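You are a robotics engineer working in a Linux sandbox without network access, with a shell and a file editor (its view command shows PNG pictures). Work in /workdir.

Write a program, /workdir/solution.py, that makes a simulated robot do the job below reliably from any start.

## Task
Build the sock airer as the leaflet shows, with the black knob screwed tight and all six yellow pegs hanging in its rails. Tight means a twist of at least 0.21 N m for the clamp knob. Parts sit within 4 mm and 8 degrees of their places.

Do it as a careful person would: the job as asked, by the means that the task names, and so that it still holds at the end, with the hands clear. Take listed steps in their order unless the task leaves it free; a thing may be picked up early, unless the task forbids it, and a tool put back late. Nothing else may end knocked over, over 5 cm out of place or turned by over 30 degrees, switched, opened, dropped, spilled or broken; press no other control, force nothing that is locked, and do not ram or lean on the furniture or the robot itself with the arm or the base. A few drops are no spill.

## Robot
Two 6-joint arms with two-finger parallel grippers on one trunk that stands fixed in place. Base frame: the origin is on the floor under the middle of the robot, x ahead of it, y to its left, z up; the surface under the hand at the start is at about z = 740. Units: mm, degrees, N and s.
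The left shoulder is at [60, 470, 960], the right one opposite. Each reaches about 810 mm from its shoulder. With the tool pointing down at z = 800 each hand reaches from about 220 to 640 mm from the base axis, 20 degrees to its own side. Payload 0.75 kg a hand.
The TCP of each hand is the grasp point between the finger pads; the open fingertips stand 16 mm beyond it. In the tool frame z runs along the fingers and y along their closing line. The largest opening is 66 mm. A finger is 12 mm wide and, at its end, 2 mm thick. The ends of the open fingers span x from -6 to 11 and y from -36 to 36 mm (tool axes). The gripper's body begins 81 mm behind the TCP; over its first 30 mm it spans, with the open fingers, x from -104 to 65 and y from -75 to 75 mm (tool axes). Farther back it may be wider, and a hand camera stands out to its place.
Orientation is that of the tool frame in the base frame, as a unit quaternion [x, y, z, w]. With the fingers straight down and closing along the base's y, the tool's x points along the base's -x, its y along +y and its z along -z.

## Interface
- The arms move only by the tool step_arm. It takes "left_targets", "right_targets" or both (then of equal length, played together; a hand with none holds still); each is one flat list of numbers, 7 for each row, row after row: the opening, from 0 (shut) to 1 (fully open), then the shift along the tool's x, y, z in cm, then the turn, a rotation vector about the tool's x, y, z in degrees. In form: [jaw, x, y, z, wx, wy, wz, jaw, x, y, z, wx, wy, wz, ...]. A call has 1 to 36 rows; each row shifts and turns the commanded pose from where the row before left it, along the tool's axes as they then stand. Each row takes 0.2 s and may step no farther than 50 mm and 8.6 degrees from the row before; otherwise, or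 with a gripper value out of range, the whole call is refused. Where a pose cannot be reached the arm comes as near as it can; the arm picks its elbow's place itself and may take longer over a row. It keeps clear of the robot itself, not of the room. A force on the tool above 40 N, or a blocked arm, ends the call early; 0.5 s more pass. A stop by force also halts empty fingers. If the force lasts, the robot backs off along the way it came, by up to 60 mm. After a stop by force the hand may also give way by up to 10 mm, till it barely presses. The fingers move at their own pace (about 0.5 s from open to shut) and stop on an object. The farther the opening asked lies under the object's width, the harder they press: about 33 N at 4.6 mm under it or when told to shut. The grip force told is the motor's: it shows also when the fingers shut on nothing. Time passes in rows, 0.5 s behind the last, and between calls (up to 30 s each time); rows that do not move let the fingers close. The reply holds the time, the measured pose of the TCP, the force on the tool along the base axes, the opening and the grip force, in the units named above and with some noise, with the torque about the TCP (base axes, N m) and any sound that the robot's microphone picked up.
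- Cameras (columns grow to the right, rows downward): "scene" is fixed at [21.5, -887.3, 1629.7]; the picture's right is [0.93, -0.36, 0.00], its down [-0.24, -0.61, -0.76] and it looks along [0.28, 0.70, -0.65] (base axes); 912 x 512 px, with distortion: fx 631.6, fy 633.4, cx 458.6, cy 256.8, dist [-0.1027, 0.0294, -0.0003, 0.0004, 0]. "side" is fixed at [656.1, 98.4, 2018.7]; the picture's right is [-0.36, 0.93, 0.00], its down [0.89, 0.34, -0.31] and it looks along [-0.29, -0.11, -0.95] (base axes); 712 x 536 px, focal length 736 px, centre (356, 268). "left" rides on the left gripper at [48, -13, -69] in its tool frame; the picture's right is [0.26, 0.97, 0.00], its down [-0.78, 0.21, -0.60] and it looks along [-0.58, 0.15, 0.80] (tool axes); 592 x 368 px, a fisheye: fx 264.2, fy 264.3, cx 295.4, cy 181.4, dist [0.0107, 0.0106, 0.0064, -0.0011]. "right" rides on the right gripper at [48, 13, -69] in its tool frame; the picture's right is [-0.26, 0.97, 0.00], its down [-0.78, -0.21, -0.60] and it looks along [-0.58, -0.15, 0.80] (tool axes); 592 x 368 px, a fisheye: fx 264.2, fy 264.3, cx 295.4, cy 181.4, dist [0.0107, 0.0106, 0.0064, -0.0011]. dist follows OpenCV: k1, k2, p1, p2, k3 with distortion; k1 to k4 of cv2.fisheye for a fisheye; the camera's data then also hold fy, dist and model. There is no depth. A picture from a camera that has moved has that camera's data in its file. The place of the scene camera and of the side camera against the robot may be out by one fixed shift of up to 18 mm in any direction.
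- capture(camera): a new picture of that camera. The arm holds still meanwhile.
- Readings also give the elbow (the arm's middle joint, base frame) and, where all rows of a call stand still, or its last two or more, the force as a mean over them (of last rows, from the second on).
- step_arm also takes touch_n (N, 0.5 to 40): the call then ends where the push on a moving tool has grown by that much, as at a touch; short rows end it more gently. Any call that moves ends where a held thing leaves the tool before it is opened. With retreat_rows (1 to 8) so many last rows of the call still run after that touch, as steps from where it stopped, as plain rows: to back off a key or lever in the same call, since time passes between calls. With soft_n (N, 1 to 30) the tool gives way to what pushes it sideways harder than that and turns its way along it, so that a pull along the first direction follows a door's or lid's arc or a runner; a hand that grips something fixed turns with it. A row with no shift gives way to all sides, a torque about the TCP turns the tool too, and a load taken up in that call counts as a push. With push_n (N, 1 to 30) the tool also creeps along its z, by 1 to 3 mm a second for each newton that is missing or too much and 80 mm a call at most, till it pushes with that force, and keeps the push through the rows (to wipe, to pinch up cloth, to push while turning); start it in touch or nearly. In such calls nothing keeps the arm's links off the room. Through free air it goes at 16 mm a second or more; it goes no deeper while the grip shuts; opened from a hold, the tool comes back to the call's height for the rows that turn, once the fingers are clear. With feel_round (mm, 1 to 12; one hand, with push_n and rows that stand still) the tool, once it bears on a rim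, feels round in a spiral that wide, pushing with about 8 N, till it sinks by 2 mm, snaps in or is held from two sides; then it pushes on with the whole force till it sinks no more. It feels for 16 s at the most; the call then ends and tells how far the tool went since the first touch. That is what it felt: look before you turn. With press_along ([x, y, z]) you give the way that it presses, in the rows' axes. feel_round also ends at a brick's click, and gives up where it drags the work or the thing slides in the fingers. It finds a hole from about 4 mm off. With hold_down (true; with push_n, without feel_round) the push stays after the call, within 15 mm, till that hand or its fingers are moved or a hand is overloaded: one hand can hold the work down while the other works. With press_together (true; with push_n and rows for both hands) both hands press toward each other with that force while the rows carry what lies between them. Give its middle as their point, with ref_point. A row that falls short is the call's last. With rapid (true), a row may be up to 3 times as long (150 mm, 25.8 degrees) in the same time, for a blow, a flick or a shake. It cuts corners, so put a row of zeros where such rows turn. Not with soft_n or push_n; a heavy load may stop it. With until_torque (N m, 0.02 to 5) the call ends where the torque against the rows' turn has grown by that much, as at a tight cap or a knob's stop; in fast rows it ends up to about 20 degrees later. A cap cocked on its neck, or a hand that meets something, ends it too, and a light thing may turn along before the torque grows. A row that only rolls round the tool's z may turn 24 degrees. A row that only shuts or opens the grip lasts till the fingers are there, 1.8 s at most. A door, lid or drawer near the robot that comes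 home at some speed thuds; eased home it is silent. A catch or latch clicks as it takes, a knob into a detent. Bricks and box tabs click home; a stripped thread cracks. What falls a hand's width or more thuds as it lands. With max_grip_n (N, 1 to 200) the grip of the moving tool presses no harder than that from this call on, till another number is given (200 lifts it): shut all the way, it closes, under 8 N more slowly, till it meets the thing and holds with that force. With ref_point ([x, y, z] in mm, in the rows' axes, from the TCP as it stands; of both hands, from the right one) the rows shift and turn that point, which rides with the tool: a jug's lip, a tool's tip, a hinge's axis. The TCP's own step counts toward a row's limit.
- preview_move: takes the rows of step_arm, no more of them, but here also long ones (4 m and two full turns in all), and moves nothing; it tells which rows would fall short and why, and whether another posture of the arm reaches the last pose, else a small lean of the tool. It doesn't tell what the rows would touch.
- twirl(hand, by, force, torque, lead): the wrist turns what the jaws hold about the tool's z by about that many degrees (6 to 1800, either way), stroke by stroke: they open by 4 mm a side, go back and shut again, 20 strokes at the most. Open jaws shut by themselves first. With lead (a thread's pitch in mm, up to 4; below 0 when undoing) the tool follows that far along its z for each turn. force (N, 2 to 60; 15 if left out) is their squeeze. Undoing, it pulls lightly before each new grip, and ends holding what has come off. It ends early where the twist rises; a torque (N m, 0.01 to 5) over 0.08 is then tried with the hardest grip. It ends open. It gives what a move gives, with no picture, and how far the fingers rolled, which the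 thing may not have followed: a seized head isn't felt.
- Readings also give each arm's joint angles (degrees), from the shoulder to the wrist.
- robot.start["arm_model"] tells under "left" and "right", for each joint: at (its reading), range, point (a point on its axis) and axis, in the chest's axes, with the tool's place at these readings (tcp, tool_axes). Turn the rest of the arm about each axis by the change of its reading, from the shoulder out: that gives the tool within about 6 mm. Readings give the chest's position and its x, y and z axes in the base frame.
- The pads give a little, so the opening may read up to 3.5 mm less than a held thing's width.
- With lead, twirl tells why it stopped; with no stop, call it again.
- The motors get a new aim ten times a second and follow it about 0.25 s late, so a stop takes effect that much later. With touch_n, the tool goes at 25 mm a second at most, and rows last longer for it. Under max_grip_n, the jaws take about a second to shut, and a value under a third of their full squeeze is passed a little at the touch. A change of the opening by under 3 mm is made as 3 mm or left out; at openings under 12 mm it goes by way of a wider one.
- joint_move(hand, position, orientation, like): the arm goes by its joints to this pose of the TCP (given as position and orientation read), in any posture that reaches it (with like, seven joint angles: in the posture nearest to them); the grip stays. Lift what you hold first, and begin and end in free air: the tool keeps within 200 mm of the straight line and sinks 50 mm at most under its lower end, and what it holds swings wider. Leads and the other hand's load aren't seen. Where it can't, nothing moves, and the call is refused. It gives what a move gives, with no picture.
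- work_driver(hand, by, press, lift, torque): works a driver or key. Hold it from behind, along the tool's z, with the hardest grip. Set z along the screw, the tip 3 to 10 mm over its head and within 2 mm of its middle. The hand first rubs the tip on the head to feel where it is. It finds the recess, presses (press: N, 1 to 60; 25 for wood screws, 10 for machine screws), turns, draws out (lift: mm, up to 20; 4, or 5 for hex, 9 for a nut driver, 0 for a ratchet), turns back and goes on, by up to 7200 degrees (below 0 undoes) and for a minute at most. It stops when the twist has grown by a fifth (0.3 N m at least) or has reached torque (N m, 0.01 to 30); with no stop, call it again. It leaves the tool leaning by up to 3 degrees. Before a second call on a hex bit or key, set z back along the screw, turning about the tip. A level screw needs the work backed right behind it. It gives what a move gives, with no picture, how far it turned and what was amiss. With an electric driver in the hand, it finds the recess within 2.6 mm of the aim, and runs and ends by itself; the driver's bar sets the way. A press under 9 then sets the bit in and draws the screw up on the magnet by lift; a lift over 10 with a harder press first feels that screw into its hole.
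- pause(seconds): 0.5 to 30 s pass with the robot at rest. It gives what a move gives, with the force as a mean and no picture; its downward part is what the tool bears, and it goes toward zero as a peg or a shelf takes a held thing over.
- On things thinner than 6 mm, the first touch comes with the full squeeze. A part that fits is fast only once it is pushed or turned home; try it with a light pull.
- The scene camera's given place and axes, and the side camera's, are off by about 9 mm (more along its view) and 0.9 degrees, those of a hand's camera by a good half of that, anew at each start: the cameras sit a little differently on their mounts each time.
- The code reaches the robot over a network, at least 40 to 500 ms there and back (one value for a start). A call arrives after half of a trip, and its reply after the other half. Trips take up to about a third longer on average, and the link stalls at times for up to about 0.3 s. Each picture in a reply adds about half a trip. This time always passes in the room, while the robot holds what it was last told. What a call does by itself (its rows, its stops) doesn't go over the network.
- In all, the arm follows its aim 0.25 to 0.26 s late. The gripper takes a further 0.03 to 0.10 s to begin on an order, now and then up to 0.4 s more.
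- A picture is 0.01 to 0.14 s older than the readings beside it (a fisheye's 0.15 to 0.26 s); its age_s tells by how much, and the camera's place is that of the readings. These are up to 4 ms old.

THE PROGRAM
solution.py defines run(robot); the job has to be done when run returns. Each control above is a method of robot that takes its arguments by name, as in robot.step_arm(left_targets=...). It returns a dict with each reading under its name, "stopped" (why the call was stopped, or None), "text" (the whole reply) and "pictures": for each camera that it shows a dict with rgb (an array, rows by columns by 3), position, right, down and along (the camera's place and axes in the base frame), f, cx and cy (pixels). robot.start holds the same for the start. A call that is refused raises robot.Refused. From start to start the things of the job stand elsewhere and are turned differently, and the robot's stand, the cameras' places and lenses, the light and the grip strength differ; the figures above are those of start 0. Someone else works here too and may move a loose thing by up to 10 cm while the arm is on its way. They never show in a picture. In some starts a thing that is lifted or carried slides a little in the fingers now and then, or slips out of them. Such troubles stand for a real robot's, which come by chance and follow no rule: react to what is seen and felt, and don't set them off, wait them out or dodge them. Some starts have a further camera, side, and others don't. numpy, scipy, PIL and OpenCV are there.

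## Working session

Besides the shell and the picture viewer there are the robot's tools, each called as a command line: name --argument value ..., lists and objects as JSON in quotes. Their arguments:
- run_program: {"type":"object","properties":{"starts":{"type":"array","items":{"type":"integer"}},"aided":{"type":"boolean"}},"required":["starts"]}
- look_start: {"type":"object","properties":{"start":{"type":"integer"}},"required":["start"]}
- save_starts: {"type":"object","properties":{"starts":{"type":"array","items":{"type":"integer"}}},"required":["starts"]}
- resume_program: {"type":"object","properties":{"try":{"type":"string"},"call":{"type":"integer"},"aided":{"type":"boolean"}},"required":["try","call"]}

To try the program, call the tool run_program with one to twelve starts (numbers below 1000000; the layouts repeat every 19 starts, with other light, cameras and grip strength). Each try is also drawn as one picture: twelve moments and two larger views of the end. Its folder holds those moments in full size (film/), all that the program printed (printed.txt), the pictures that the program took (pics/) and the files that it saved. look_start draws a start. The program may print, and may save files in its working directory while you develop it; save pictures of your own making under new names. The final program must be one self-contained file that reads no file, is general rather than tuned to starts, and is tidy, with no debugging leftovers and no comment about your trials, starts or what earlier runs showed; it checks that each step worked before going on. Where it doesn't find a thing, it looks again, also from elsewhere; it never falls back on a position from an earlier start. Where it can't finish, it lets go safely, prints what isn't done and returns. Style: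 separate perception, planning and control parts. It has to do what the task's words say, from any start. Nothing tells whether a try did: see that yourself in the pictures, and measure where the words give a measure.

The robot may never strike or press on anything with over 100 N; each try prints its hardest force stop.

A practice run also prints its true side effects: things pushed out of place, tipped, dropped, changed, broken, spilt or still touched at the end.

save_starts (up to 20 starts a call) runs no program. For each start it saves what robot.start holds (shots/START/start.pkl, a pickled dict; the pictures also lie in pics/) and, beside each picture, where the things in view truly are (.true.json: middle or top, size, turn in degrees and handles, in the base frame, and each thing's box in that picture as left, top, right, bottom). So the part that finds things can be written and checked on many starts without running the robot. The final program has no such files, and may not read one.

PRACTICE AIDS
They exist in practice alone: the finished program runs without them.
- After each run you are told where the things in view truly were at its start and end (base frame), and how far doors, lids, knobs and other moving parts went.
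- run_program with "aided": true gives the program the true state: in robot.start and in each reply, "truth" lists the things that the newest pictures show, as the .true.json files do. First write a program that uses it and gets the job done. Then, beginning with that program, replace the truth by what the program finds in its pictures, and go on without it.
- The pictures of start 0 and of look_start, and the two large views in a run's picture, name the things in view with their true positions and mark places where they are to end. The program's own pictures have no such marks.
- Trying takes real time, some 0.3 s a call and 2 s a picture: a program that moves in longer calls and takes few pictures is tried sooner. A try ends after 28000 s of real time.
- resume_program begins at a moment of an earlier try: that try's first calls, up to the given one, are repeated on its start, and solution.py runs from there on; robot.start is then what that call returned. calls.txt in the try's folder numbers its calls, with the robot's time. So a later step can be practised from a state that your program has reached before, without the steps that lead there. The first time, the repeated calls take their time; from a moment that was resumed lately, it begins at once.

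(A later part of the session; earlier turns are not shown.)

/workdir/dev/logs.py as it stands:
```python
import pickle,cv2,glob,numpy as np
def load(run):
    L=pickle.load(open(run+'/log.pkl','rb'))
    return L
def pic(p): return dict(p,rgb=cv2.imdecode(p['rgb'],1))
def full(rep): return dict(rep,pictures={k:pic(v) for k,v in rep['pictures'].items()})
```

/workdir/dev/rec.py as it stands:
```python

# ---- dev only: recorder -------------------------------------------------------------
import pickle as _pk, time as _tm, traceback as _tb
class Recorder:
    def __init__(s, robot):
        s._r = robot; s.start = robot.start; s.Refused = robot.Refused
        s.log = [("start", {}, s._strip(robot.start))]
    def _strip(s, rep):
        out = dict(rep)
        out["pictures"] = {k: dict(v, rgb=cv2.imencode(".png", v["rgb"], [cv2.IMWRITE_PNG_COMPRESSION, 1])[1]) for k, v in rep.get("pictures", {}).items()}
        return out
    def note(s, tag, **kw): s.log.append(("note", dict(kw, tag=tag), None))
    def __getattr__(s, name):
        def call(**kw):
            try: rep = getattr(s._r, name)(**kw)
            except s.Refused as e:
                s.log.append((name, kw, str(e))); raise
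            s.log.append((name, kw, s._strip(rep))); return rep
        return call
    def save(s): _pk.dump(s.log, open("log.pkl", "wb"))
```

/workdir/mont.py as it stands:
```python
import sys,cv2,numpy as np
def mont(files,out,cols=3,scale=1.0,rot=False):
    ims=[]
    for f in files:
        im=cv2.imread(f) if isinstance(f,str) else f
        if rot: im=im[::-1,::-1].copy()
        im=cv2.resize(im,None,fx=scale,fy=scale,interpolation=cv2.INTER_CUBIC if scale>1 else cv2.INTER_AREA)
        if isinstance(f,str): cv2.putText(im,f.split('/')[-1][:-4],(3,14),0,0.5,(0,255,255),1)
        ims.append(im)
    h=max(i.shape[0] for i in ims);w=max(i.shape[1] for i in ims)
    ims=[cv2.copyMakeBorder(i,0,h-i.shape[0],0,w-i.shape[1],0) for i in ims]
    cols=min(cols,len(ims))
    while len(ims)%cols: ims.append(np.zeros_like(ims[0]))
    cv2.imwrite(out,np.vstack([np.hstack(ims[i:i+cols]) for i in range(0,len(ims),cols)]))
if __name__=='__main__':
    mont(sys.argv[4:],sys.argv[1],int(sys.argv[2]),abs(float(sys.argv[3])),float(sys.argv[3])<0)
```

run_program --starts '[1007,39,2,3,4,5,6,7,8,9,123456,11]' --aided true

```text
start 1007: the program ran to its end; ended at 56 s after 35 calls; force stops 0; side effects: none; picture: runs/007_start1007/film.png
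truly, at the start (base frame, mm): airer base middle [483.0, -6.0, 765.0], turned -94.0 degrees; airer post middle [531.0, -289.0, 847.0], turned -109.0 degrees; square hub middle [476.0, -168.0, 746.0], turned -4.0 degrees; white rail middle [432.0, 264.0, 749.0], turned 161.0 degrees; red rail middle [457.0, 134.0, 749.0], turned 12.0 degrees; sock peg middle [541.0, -114.0, 773.0], turned -82.0 degrees; sock peg middle [288.0, -167.0, 773.0], turned -146.0 degrees; sock peg middle [299.0, -294.0, 773.0], turned -83.0 degrees; sock peg middle [364.0, -334.0, 773.0], turned 34.0 degrees; sock peg middle [382.0, -64.0, 773.0], turned -85.0 degrees; sock peg middle [437.0, -349.0, 773.0], turned 142.0 degrees; round clamp disc middle [351.0, 58.0, 745.0], turned 87.0 degrees; clamp knob middle [311.0, -52.0, 751.0], turned -94.0 degrees; peg block middle [355.0, -195.0, 758.0], turned -90.0 degrees; roller cover middle [410.0, -415.0, 793.0], turned 90.0 degrees; post block middle [531.0, -289.0, 760.0], turned -109.0 degrees
truly, at the end (base frame, mm): airer base middle [483.0, -6.0, 765.0], turned -94.0 degrees; airer post middle [531.0, -289.0, 847.0], turned -109.0 degrees; square hub middle [476.0, -168.0, 746.0], turned -4.0 degrees; white rail middle [432.0, 264.0, 749.0], turned 161.0 degrees; red rail middle [457.0, 134.0, 749.0], turned 12.0 degrees; sock peg middle [541.0, -114.0, 773.0], turned -82.0 degrees; sock peg middle [288.0, -167.0, 773.0], turned -146.0 degrees; sock peg middle [299.0, -294.0, 773.0], turned -83.0 degrees; sock peg middle [364.0, -334.0, 773.0], turned 34.0 degrees; sock peg middle [382.0, -64.0, 773.0], turned -85.0 degrees; sock peg middle [437.0, -349.0, 773.0], turned 142.0 degrees; round clamp disc middle [351.0, 58.0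, 745.0], turned 87.0 degrees; clamp knob middle [311.0, -52.0, 751.0], turned -94.0 degrees; roller cover middle [410.0, -415.0, 793.0], turned 90.0 degrees; spool middle [380.0, -510.0, 781.0], turned 90.0 degrees; roller handle middle [490.0, -500.0, 831.0], turned -90.0 degrees

start 39: the program ran to its end; ended at 64 s after 35 calls; force stops 0; side effects: none; picture: runs/007_start39/film.png
truly, at the start (base frame, mm): airer base middle [451.0, 7.0, 765.0], turned 104.0 degrees; airer post middle [491.0, -252.0, 847.0], turned -93.0 degrees; square hub middle [535.0, -145.0, 746.0], turned -98.0 degrees; white rail middle [430.0, 192.0, 749.0], turned 6.0 degrees; red rail middle [440.0, 130.0, 749.0], turned 1.0 degrees; sock peg middle [533.0, -321.0, 773.0], turned -81.0 degrees; sock peg middle [476.0, -120.0, 773.0], turned -164.0 degrees; sock peg middle [488.0, -338.0, 773.0], turned 172.0 degrees; sock peg middle [334.0, -377.0, 773.0], turned 53.0 degrees; sock peg middle [364.0, -328.0, 773.0], turned 141.0 degrees; sock peg middle [663.0, -248.0, 773.0], turned -23.0 degrees; round clamp disc middle [309.0, 61.0, 745.0], turned 69.0 degrees; clamp knob middle [307.0, -81.0, 751.0], turned -63.0 degrees; peg block middle [355.0, -195.0, 758.0], turned -90.0 degrees; post block middle [491.0, -252.0, 760.0], turned -93.0 degrees; roller cover middle [410.0, -415.0, 793.0], turned 90.0 degrees
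truly, at the end (base frame, mm): airer base middle [451.0, 7.0, 765.0], turned 104.0 degrees; airer post middle [491.0, -252.0, 847.0], turned -93.0 degrees; square hub middle [535.0, -145.0, 746.0], turned -98.0 degrees; white rail middle [430.0, 192.0, 749.0], turned 6.0 degrees; red rail middle [440.0, 130.0, 749.0], turned 1.0 degrees; sock peg middle [533.0, -321.0, 773.0], turned -81.0 degrees; sock peg middle [476.0, -120.0, 773.0], turned -164.0 degrees; sock peg middle [488.0, -338.0, 773.0], turned 172.0 degrees; sock peg middle [334.0, -377.0, 773.0], turned 53.0 degrees; sock peg middle [364.0, -328.0, 773.0], turned 141.0 degrees; sock peg middle [663.0, -248.0, 773.0], turned -23.0 degrees; round clamp disc middle [309.0, 61.0, 745.0], turned 69.0 degrees; clamp knob middle [307.0, -81.0, 751.0], turned -63.0 degrees; roller cover middle [410.0, -415.0, 793.0], turned 90.0 degrees; spool middle [380.0, -510.0, 781.0], turned 90.0 degrees; roller handle middle [490.0, -500.0, 831.0], turned -90.0 degrees

start 2: the program ran to its end; ended at 55 s after 35 calls; force stops 0; side effects: none; picture: runs/007_start2/film.png
truly, at the start (base frame, mm): airer base middle [467.0, 68.0, 765.0], turned 174.0 degrees; airer post middle [465.0, -212.0, 847.0], turned -110.0 degrees; square hub middle [454.0, -61.0, 746.0], turned 78.0 degrees; white rail middle [453.0, 297.0, 749.0], turned 35.0 degrees; red rail middle [440.0, 180.0, 749.0], turned 1.0 degrees; sock peg middle [525.0, -128.0, 773.0], turned 135.0 degrees; sock peg middle [284.0, -161.0, 773.0], turned -93.0 degrees; sock peg middle [379.0, -248.0, 773.0], turned -54.0 degrees; sock peg middle [287.0, -102.0, 773.0], turned 61.0 degrees; sock peg middle [495.0, -342.0, 773.0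], turned 6.0 degrees; sock peg middle [552.0, -44.0, 773.0], turned 7.0 degrees; round clamp disc middle [329.0, 118.0, 745.0], turned 78.0 degrees; clamp knob middle [343.0, 0.0, 751.0], turned -156.0 degrees; peg block middle [355.0, -145.0, 758.0], turned -90.0 degrees; roller cover middle [410.0, -365.0, 793.0], turned 90.0 degrees; post block middle [465.0, -212.0, 760.0], turned -110.0 degrees
truly, at the end (base frame, mm): airer base middle [467.0, 68.0, 765.0], turned 174.0 degrees; airer post middle [465.0, -212.0, 847.0], turned -110.0 degrees; square hub middle [454.0, -61.0, 746.0], turned 78.0 degrees; white rail middle [453.0, 297.0, 749.0], turned 35.0 degrees; red rail middle [440.0, 180.0, 749.0], turned 1.0 degrees; sock peg middle [525.0, -128.0, 773.0], turned 135.0 degrees; sock peg middle [284.0, -161.0, 773.0], turned -93.0 degrees; sock peg middle [379.0, -248.0, 773.0], turned -54.0 degrees; sock peg middle [287.0, -102.0, 773.0], turned 61.0 degrees; sock peg middle [495.0, -342.0, 773.0], turned 6.0 degrees; sock peg middle [552.0, -44.0, 773.0], turned 7.0 degrees; round clamp disc middle [329.0, 118.0, 745.0], turned 78.0 degrees; clamp knob middle [343.0, 0.0, 751.0], turned -156.0 degrees; spool middle [380.0, -460.0, 781.0], turned 90.0 degrees; roller cover middle [410.0, -365.0, 793.0], turned 90.0 degrees; roller handle middle [490.0, -450.0, 831.0], turned -90.0 degrees

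start 3: the program ran to its end; ended at 59 s after 35 calls; force stops 0; side effects: none; picture: runs/007_start3/film.png
truly, at the start (base frame, mm): airer base middle [426.0, 10.0, 765.0], turned 92.0 degrees; airer post middle [533.0, -236.0, 847.0], turned -96.0 degrees; square hub middle [536.0, -127.0, 746.0], turned 165.0 degrees; white rail middle [397.0, 201.0, 749.0], turned 6.0 degrees; red rail middle [447.0, 131.0, 749.0], turned -6.0 degrees; sock peg middle [409.0, -98.0, 773.0], turned 165.0 degrees; sock peg middle [650.0, -305.0, 773.0], turned -59.0 degrees; sock peg middle [553.0, -56.0, 773.0], turned 38.0 degrees; sock peg middle [408.0, -331.0, 773.0], turned -72.0 degrees; sock peg middle [310.0, 45.0, 773.0], turned -124.0 degrees; sock peg middle [303.0, -55.0, 773.0], turned 163.0 degrees; round clamp disc middle [486.0, 309.0, 745.0], turned -96.0 degrees; clamp knob middle [451.0, -247.0, 751.0], turned 172.0 degrees; peg block middle [355.0, -195.0, 758.0], turned -90.0 degrees; roller cover middle [410.0, -415.0, 793.0], turned 90.0 degrees; post block middle [533.0, -236.0, 760.0], turned -96.0 degrees
truly, at the end (base frame, mm): airer base middle [426.0, 10.0, 765.0], turned 92.0 degrees; airer post middle [533.0, -236.0, 847.0], turned -96.0 degrees; square hub middle [536.0, -127.0, 746.0], turned 165.0 degrees; white rail middle [397.0, 201.0, 749.0], turned 6.0 degrees; red rail middle [447.0, 131.0, 749.0], turned -6.0 degrees; sock peg middle [409.0, -98.0, 773.0], turned 165.0 degrees; sock peg middle [650.0, -305.0, 773.0], turned -59.0 degrees; sock peg middle [553.0, -56.0, 773.0], turned 38.0 degrees; sock peg middle [408.0, -331.0, 773.0], turned -72.0 degrees; sock peg middle [310.0, 45.0, 773.0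], turned -124.0 degrees; sock peg middle [303.0, -55.0, 773.0], turned 163.0 degrees; round clamp disc middle [486.0, 309.0, 745.0], turned -96.0 degrees; clamp knob middle [451.0, -247.0, 751.0], turned 172.0 degrees; roller cover middle [410.0, -415.0, 793.0], turned 90.0 degrees; spool middle [380.0, -510.0, 781.0], turned 90.0 degrees; roller handle middle [490.0, -500.0, 831.0], turned -90.0 degrees

start 4: the program ran to its end; ended at 55 s after 35 calls; force stops 0; side effects: none; picture: runs/007_start4/film.png
truly, at the start (base frame, mm): airer base middle [485.0, -42.0, 765.0], turned -80.0 degrees; airer post middle [465.0, -331.0, 847.0], turned -111.0 degrees; square hub middle [520.0, -223.0, 746.0], turned -104.0 degrees; white rail middle [413.0, 140.0, 749.0], turned -4.0 degrees; red rail middle [522.0, 232.0, 749.0], turned 2.0 degrees; sock peg middle [282.0, -354.0, 773.0], turned 87.0 degrees; sock peg middle [589.0, -284.0, 773.0], turned 137.0 degrees; sock peg middle [286.0, -276.0, 773.0], turned -87.0 degrees; sock peg middle [323.0, -121.0, 773.0], turned -179.0 degrees; sock peg middle [337.0, -429.0, 773.0], turned -112.0 degrees; sock peg middle [346.0, -363.0, 773.0], turned 85.0 degrees; round clamp disc middle [311.0, 43.0, 745.0], turned 89.0 degrees; clamp knob middle [361.0, -55.0, 751.0], turned 44.0 degrees; peg block middle [355.0, -245.0, 758.0], turned -90.0 degrees; roller cover middle [410.0, -465.0, 793.0], turned 90.0 degrees; leaflet middle [683.0, -37.0, 873.0], turned -91.0 degrees
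truly, at the end (base frame, mm): airer base middle [485.0, -42.0, 765.0], turned -80.0 degrees; airer post middle [465.0, -331.0, 847.0], turned -111.0 degrees; square hub middle [520.0, -223.0, 746.0], turned -104.0 degrees; white rail middle [413.0, 140.0, 749.0], turned -4.0 degrees; red rail middle [522.0, 232.0, 749.0], turned 2.0 degrees; sock peg middle [282.0, -354.0, 773.0], turned 87.0 degrees; sock peg middle [589.0, -284.0, 773.0], turned 137.0 degrees; sock peg middle [286.0, -276.0, 773.0], turned -87.0 degrees; sock peg middle [323.0, -121.0, 773.0], turned -179.0 degrees; sock peg middle [337.0, -429.0, 773.0], turned -112.0 degrees; sock peg middle [346.0, -363.0, 773.0], turned 85.0 degrees; round clamp disc middle [311.0, 43.0, 745.0], turned 89.0 degrees; clamp knob middle [361.0, -55.0, 751.0], turned 44.0 degrees; roller cover middle [410.0, -465.0, 793.0], turned 90.0 degrees; spool middle [380.0, -560.0, 781.0], turned 90.0 degrees; roller handle middle [490.0, -550.0, 831.0], turned -90.0 degrees
truly, parts that move: door lever turns from 0 (shut) to 40 (open) degrees: -0 at the start, -0 to -0 on the way, -0 at the end

start 5: the program ran to its end; ended at 58 s after 35 calls; force stops 0; side effects: none; picture: runs/007_start5/film.png
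truly, at the start (base frame, mm): airer base middle [484.0, 68.0, 765.0], turned -86.0 degrees; airer post middle [496.0, -212.0, 847.0], turned -79.0 degrees; square hub middle [510.0, -87.0, 746.0], turned -51.0 degrees; white rail middle [402.0, 287.0, 749.0], turned 158.0 degrees; red rail middle [459.0, 186.0, 749.0], turned 1.0 degrees; sock peg middle [380.0, -307.0, 773.0], turned 68.0 degrees; sock peg middle [289.0, 66.0, 773.0], turned -58.0 degrees; sock peg middle [301.0, 7.0, 773.0], turned -23.0 degrees; sock peg middle [675.0, -187.0, 773.0], turned 0.0 degrees; sock peg middle [438.0, -120.0, 773.0], turned -117.0 degrees; sock peg middle [410.0, -41.0, 773.0], turned -25.0 degrees; round clamp disc middle [359.0, 106.0, 745.0], turned 98.0 degrees; clamp knob middle [355.0, 24.0, 751.0], turned 84.0 degrees; peg block middle [355.0, -145.0, 758.0], turned -90.0 degrees; post block middle [496.0, -212.0, 760.0], turned -79.0 degrees; roller cover middle [410.0, -365.0, 793.0], turned 90.0 degrees
truly, at the end (base frame, mm): airer base middle [484.0, 68.0, 765.0], turned -86.0 degrees; airer post middle [496.0, -212.0, 847.0], turned -79.0 degrees; square hub middle [510.0, -87.0, 746.0], turned -51.0 degrees; white rail middle [402.0, 287.0, 749.0], turned 158.0 degrees; red rail middle [459.0, 186.0, 749.0], turned 1.0 degrees; sock peg middle [380.0, -307.0, 773.0], turned 68.0 degrees; sock peg middle [289.0, 66.0, 773.0], turned -58.0 degrees; sock peg middle [301.0, 7.0, 773.0], turned -23.0 degrees; sock peg middle [675.0, -187.0, 773.0], turned 0.0 degrees; sock peg middle [438.0, -120.0, 773.0], turned -117.0 degrees; sock peg middle [410.0, -41.0, 773.0], turned -25.0 degrees; round clamp disc middle [359.0, 106.0, 745.0], turned 98.0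 degrees; clamp knob middle [355.0, 24.0, 751.0], turned 84.0 degrees; spool middle [380.0, -460.0, 781.0], turned 90.0 degrees; roller cover middle [410.0, -365.0, 793.0], turned 90.0 degrees; roller handle middle [490.0, -450.0, 831.0], turned -90.0 degrees

start 6: the program ran to its end; ended at 61 s after 35 calls; force stops 0; side effects: none; picture: runs/007_start6/film.png
truly, at the start (base frame, mm): airer base middle [482.0, 1.0, 765.0], turned 89.0 degrees; airer post middle [545.0, -265.0, 847.0], turned -109.0 degrees; square hub middle [574.0, -164.0, 746.0], turned 109.0 degrees; white rail middle [447.0, 167.0, 749.0], turned -14.0 degrees; red rail middle [464.0, 301.0, 749.0], turned 170.0 degrees; sock peg middle [472.0, -336.0, 773.0], turned -8.0 degrees; sock peg middle [588.0, 48.0, 773.0], turned -74.0 degrees; sock peg middle [705.0, -259.0, 773.0], turned -5.0 degrees; sock peg middle [465.0, -298.0, 773.0], turned 70.0 degrees; sock peg middle [400.0, -343.0, 773.0], turned 15.0 degrees; sock peg middle [484.0, -152.0, 773.0], turned -28.0 degrees; round clamp disc middle [354.0, 35.0, 745.0], turned -20.0 degrees; clamp knob middle [352.0, -90.0, 751.0], turned 97.0 degrees; peg block middle [405.0, -195.0, 758.0], turned -90.0 degrees; post block middle [545.0, -265.0, 760.0], turned -109.0 degrees; roller cover middle [460.0, -415.0, 793.0], turned 90.0 degrees
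truly, at the end (base frame, mm): airer base middle [482.0, 1.0, 765.0], turned 89.0 degrees; airer post middle [545.0, -265.0, 847.0], turned -109.0 degrees; square hub middle [574.0, -164.0, 746.0], turned 109.0 degrees; white rail middle [447.0, 167.0, 749.0], turned -14.0 degrees; red rail middle [464.0, 301.0, 749.0], turned 170.0 degrees; sock peg middle [472.0, -336.0, 773.0], turned -8.0 degrees; sock peg middle [588.0, 48.0, 773.0], turned -74.0 degrees; sock peg middle [705.0, -259.0, 773.0], turned -5.0 degrees; sock peg middle [465.0, -298.0, 773.0], turned 70.0 degrees; sock peg middle [400.0, -343.0, 773.0], turned 15.0 degrees; sock peg middle [484.0, -152.0, 773.0], turned -28.0 degrees; round clamp disc middle [354.0, 35.0, 745.0], turned -20.0 degrees; clamp knob middle [352.0, -90.0, 751.0], turned 97.0 degrees; spool middle [430.0, -510.0, 781.0], turned 90.0 degrees; roller cover middle [460.0, -415.0, 793.0], turned 90.0 degrees; roller handle middle [540.0, -500.0, 831.0], turned -90.0 degrees

start 7: the program ran to its end; ended at 60 s after 35 calls; force stops 0; side effects: none; picture: runs/007_start7/film.png
truly, at the start (base frame, mm): airer base middle [461.0, 60.0, 765.0], turned -100.0 degrees; airer post middle [500.0, -205.0, 847.0], turned -90.0 degrees; square hub middle [462.0, -118.0, 746.0], turned 70.0 degrees; white rail middle [412.0, 246.0, 749.0], turned 1.0 degrees; red rail middle [459.0, 178.0, 749.0], turned -1.0 degrees; sock peg middle [301.0, 5.0, 773.0], turned 48.0 degrees; sock peg middle [617.0, -231.0, 773.0], turned -95.0 degrees; sock peg middle [504.0, -285.0, 773.0], turned 179.0 degrees; sock peg middle [380.0, -256.0, 773.0], turned 54.0 degrees; sock peg middle [545.0, -126.0, 773.0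], turned 109.0 degrees; sock peg middle [423.0, -192.0, 773.0], turned 134.0 degrees; round clamp disc middle [326.0, 112.0, 745.0], turned 118.0 degrees; clamp knob middle [317.0, 185.0, 751.0], turned 8.0 degrees; peg block middle [355.0, -145.0, 758.0], turned -90.0 degrees; post block middle [500.0, -205.0, 760.0], turned -90.0 degrees; roller cover middle [410.0, -365.0, 793.0], turned 90.0 degrees
truly, at the end (base frame, mm): airer base middle [461.0, 60.0, 765.0], turned -100.0 degrees; airer post middle [500.0, -205.0, 847.0], turned -90.0 degrees; square hub middle [462.0, -118.0, 746.0], turned 70.0 degrees; white rail middle [412.0, 246.0, 749.0], turned 1.0 degrees; red rail middle [459.0, 178.0, 749.0], turned -1.0 degrees; sock peg middle [301.0, 5.0, 773.0], turned 48.0 degrees; sock peg middle [617.0, -231.0, 773.0], turned -95.0 degrees; sock peg middle [504.0, -285.0, 773.0], turned 179.0 degrees; sock peg middle [380.0, -256.0, 773.0], turned 54.0 degrees; sock peg middle [545.0, -126.0, 773.0], turned 109.0 degrees; sock peg middle [423.0, -192.0, 773.0], turned 134.0 degrees; round clamp disc middle [326.0, 112.0, 745.0], turned 118.0 degrees; clamp knob middle [317.0, 185.0, 751.0], turned 8.0 degrees; spool middle [380.0, -460.0, 781.0], turned 90.0 degrees; roller cover middle [410.0, -365.0, 793.0], turned 90.0 degrees; roller handle middle [490.0, -450.0, 831.0], turned -90.0 degrees

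start 8: the program ran to its end; ended at 58 s after 35 calls; force stops 0; side effects: none; picture: runs/007_start8/film.png
truly, at the start (base frame, mm): airer base middle [511.0, 30.0, 765.0], turned -85.0 degrees; airer post middle [567.0, -252.0, 847.0], turned -84.0 degrees; square hub middle [560.0, -107.0, 746.0], turned 46.0 degrees; white rail middle [451.0, 277.0, 749.0], turned -11.0 degrees; red rail middle [515.0, 181.0, 749.0], turned -171.0 degrees; sock peg middle [400.0, -316.0, 773.0], turned -161.0 degrees; sock peg middle [382.0, 200.0, 773.0], turned -38.0 degrees; sock peg middle [476.0, -167.0, 773.0], turned 136.0 degrees; sock peg middle [351.0, -74.0, 773.0], turned -16.0 degrees; sock peg middle [456.0, -264.0, 773.0], turned -26.0 degrees; sock peg middle [493.0, -76.0, 773.0], turned 102.0 degrees; round clamp disc middle [353.0, 108.0, 745.0], turned 83.0 degrees; clamp knob middle [359.0, 27.0, 751.0], turned -122.0 degrees; peg block middle [383.0, -157.0, 758.0], turned -98.0 degrees; roller cover middle [460.0, -365.0, 793.0], turned 90.0 degrees; post block middle [567.0, -252.0, 760.0], turned -84.0 degrees
truly, at the end (base frame, mm): airer base middle [511.0, 30.0, 765.0], turned -85.0 degrees; airer post middle [567.0, -252.0, 847.0], turned -84.0 degrees; square hub middle [560.0, -107.0, 746.0], turned 46.0 degrees; white rail middle [451.0, 277.0, 749.0], turned -11.0 degrees; red rail middle [515.0, 181.0, 749.0], turned -171.0 degrees; sock peg middle [400.0, -316.0, 773.0], turned -161.0 degrees; sock peg middle [382.0, 200.0, 773.0], turned -38.0 degrees; sock peg middle [476.0, -167.0, 773.0], turned 136.0 degrees; sock peg middle [351.0, -74.0, 773.0], turned -16.0 degrees; sock peg middle [456.0,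 -264.0, 773.0], turned -26.0 degrees; sock peg middle [493.0, -76.0, 773.0], turned 102.0 degrees; round clamp disc middle [353.0, 108.0, 745.0], turned 83.0 degrees; clamp knob middle [359.0, 27.0, 751.0], turned -122.0 degrees; spool middle [430.0, -460.0, 781.0], turned 90.0 degrees; end cap middle [380.0, -550.0, 748.0], turned 90.0 degrees; roller cover middle [460.0, -365.0, 793.0], turned 90.0 degrees

start 9: the program ran to its end; ended at 60 s after 35 calls; force stops 0; side effects: none; picture: runs/007_start9/film.png
truly, at the start (base frame, mm): airer base middle [433.0, 49.0, 765.0], turned -99.0 degrees; airer post middle [475.0, -222.0, 847.0], turned -83.0 degrees; square hub middle [484.0, -81.0, 746.0], turned -74.0 degrees; white rail middle [359.0, 294.0, 749.0], turned -35.0 degrees; red rail middle [363.0, 159.0, 749.0], turned 1.0 degrees; sock peg middle [355.0, -286.0, 773.0], turned -166.0 degrees; sock peg middle [570.0, -288.0, 773.0], turned 167.0 degrees; sock peg middle [317.0, 116.0, 773.0], turned 173.0 degrees; sock peg middle [397.0, -186.0, 773.0], turned 36.0 degrees; sock peg middle [370.0, -247.0, 773.0], turned 12.0 degrees; sock peg middle [417.0, -141.0, 773.0], turned 169.0 degrees; round clamp disc middle [304.0, -26.0, 745.0], turned -175.0 degrees; clamp knob middle [393.0, -85.0, 751.0], turned 119.0 degrees; peg block middle [305.0, -145.0, 758.0], turned -90.0 degrees; post block middle [475.0, -223.0, 760.0], turned -83.0 degrees; roller cover middle [360.0, -365.0, 793.0], turned 90.0 degrees
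truly, at the end (base frame, mm): airer base middle [433.0, 49.0, 765.0], turned -99.0 degrees; airer post middle [475.0, -222.0, 847.0], turned -83.0 degrees; square hub middle [484.0, -81.0, 746.0], turned -74.0 degrees; white rail middle [359.0, 294.0, 749.0], turned -35.0 degrees; red rail middle [363.0, 159.0, 749.0], turned 1.0 degrees; sock peg middle [355.0, -286.0, 773.0], turned -166.0 degrees; sock peg middle [570.0, -288.0, 773.0], turned 167.0 degrees; sock peg middle [317.0, 116.0, 773.0], turned 173.0 degrees; sock peg middle [397.0, -186.0, 773.0], turned 36.0 degrees; sock peg middle [370.0, -247.0, 773.0], turned 12.0 degrees; sock peg middle [417.0, -141.0, 773.0], turned 169.0 degrees; round clamp disc middle [304.0, -26.0, 745.0], turned -175.0 degrees; clamp knob middle [393.0, -85.0, 751.0], turned 119.0 degrees; spool middle [330.0, -460.0, 781.0], turned 90.0 degrees; roller handle middle [440.0, -450.0, 831.0], turned -90.0 degrees; roller cover middle [360.0, -365.0, 793.0], turned 90.0 degrees
truly, parts that move: light switch rocker turns from -7 (shut) to 7 (open) degrees: 7 at the start, 7 to 7 on the way, 7 at the end

start 123456: the program ran to its end; ended at 58 s after 35 calls; force stops 0; side effects: none; picture: runs/007_start123456/film.png
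truly, at the start (base frame, mm): airer base middle [471.0, -1.0, 765.0], turned -6.0 degrees; airer post middle [509.0, -287.0, 847.0], turned -86.0 degrees; square hub middle [491.0, -147.0, 746.0], turned 7.0 degrees; white rail middle [469.0, 274.0, 749.0], turned 171.0 degrees; red rail middle [448.0, 122.0, 749.0], turned -11.0 degrees; sock peg middle [281.0, -178.0, 773.0], turned 112.0 degrees; sock peg middle [348.0, 188.0, 773.0], turned -114.0 degrees; sock peg middle [548.0, -208.0, 773.0], turned -164.0 degrees; sock peg middle [474.0, -219.0, 773.0], turned 175.0 degrees; sock peg middle [424.0, -230.0, 773.0], turned 59.0 degrees; sock peg middle [590.0, -285.0, 773.0], turned 51.0 degrees; round clamp disc middle [326.0, 14.0, 745.0], turned -137.0 degrees; clamp knob middle [321.0, -53.0, 751.0], turned -93.0 degrees; peg block middle [338.0, -178.0, 758.0], turned -88.0 degrees; leaflet middle [690.0, 2.0, 873.0], turned -93.0 degrees; post block middle [509.0, -287.0, 760.0], turned -86.0 degrees
truly, at the end (base frame, mm): airer base middle [471.0, -1.0, 765.0], turned -6.0 degrees; airer post middle [509.0, -287.0, 847.0], turned -86.0 degrees; square hub middle [491.0, -147.0, 746.0], turned 7.0 degrees; white rail middle [469.0, 274.0, 749.0], turned 171.0 degrees; red rail middle [448.0, 122.0, 749.0], turned -11.0 degrees; sock peg middle [281.0, -178.0, 773.0], turned 112.0 degrees; sock peg middle [348.0, 188.0, 773.0], turned -114.0 degrees; sock peg middle [548.0, -208.0, 773.0], turned -164.0 degrees; sock peg middle [474.0, -219.0, 773.0], turned 175.0 degrees; sock peg middle [424.0, -230.0, 773.0], turned 59.0 degrees; sock peg middle [590.0, -285.0, 773.0], turned 51.0 degrees; round clamp disc middle [326.0, 14.0, 745.0], turned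 -137.0 degrees; clamp knob middle [321.0, -53.0, 751.0], turned -93.0 degrees; roller cover middle [410.0, -415.0, 793.0], turned 90.0 degrees; spool middle [380.0, -510.0, 781.0], turned 90.0 degrees; roller handle middle [490.0, -500.0, 831.0], turned -90.0 degrees

start 11: the program ran to its end; ended at 58 s after 35 calls; force stops 0; side effects: none; picture: runs/007_start11/film.png
truly, at the start (base frame, mm): airer base middle [450.0, 113.0, 765.0], turned -96.0 degrees; airer post middle [499.0, -129.0, 847.0], turned -96.0 degrees; square hub middle [504.0, -27.0, 746.0], turned -4.0 degrees; white rail middle [417.0, 310.0, 749.0], turned -15.0 degrees; red rail middle [435.0, 226.0, 749.0], turned 2.0 degrees; sock peg middle [488.0, -208.0, 773.0], turned -53.0 degrees; sock peg middle [428.0, -23.0, 773.0], turned 51.0 degrees; sock peg middle [585.0, -255.0, 773.0], turned -114.0 degrees; sock peg middle [294.0, 20.0, 773.0], turned 150.0 degrees; sock peg middle [584.0, -162.0, 773.0], turned 101.0 degrees; sock peg middle [279.0, -134.0, 773.0], turned 111.0 degrees; round clamp disc middle [309.0, 84.0, 745.0], turned 90.0 degrees; clamp knob middle [476.0, -262.0, 751.0], turned -50.0 degrees; peg block middle [355.0, -95.0, 758.0], turned -90.0 degrees; post block middle [499.0, -129.0, 760.0], turned -96.0 degrees; roller cover middle [410.0, -315.0, 793.0], turned 90.0 degrees
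truly, at the end (base frame, mm): airer base middle [450.0, 113.0, 765.0], turned -96.0 degrees; airer post middle [499.0, -129.0, 847.0], turned -96.0 degrees; square hub middle [504.0, -27.0, 746.0], turned -4.0 degrees; white rail middle [417.0, 310.0, 749.0], turned -15.0 degrees; red rail middle [435.0, 226.0, 749.0], turned 2.0 degrees; sock peg middle [488.0, -208.0, 773.0], turned -53.0 degrees; sock peg middle [428.0, -23.0, 773.0], turned 51.0 degrees; sock peg middle [585.0, -255.0, 773.0], turned -114.0 degrees; sock peg middle [294.0, 20.0, 773.0], turned 150.0 degrees; sock peg middle [584.0, -162.0, 773.0], turned 101.0 degrees; sock peg middle [279.0, -134.0, 773.0], turned 111.0 degrees; round clamp disc middle [309.0, 84.0, 745.0], turned 90.0 degrees; clamp knob middle [476.0, -262.0, 751.0], turned -50.0 degrees; spool middle [380.0, -410.0, 781.0], turned 90.0 degrees; end cap middle [330.0, -500.0, 748.0], turned 90.0 degrees; roller handle middle [490.0, -400.0, 831.0], turned -90.0 degrees
```

```bash
ls /workdir/runs
```

```text
002_start0
003_start9
004_start10
004_start2
005_start10
007_start1007
007_start11
007_start123456
007_start2
007_start3
007_start39
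007_start4
007_start5
007_start6
007_start7
007_start8
007_start9
```

```bash
cd /workdir
python3 - <<'EOF'
import sys
sys.path[:0]=['.','dev']
from mont import mont
from logs import *
L=load('runs/007_start1007')
ims=[list(full(r)['pictures'].values())[0]['rgb'][...,::-1] for n,k,r in L if n=='capture']
mont(ims,'view/a.png',4,.8,True)
EOF
```

```text
(no output)
```

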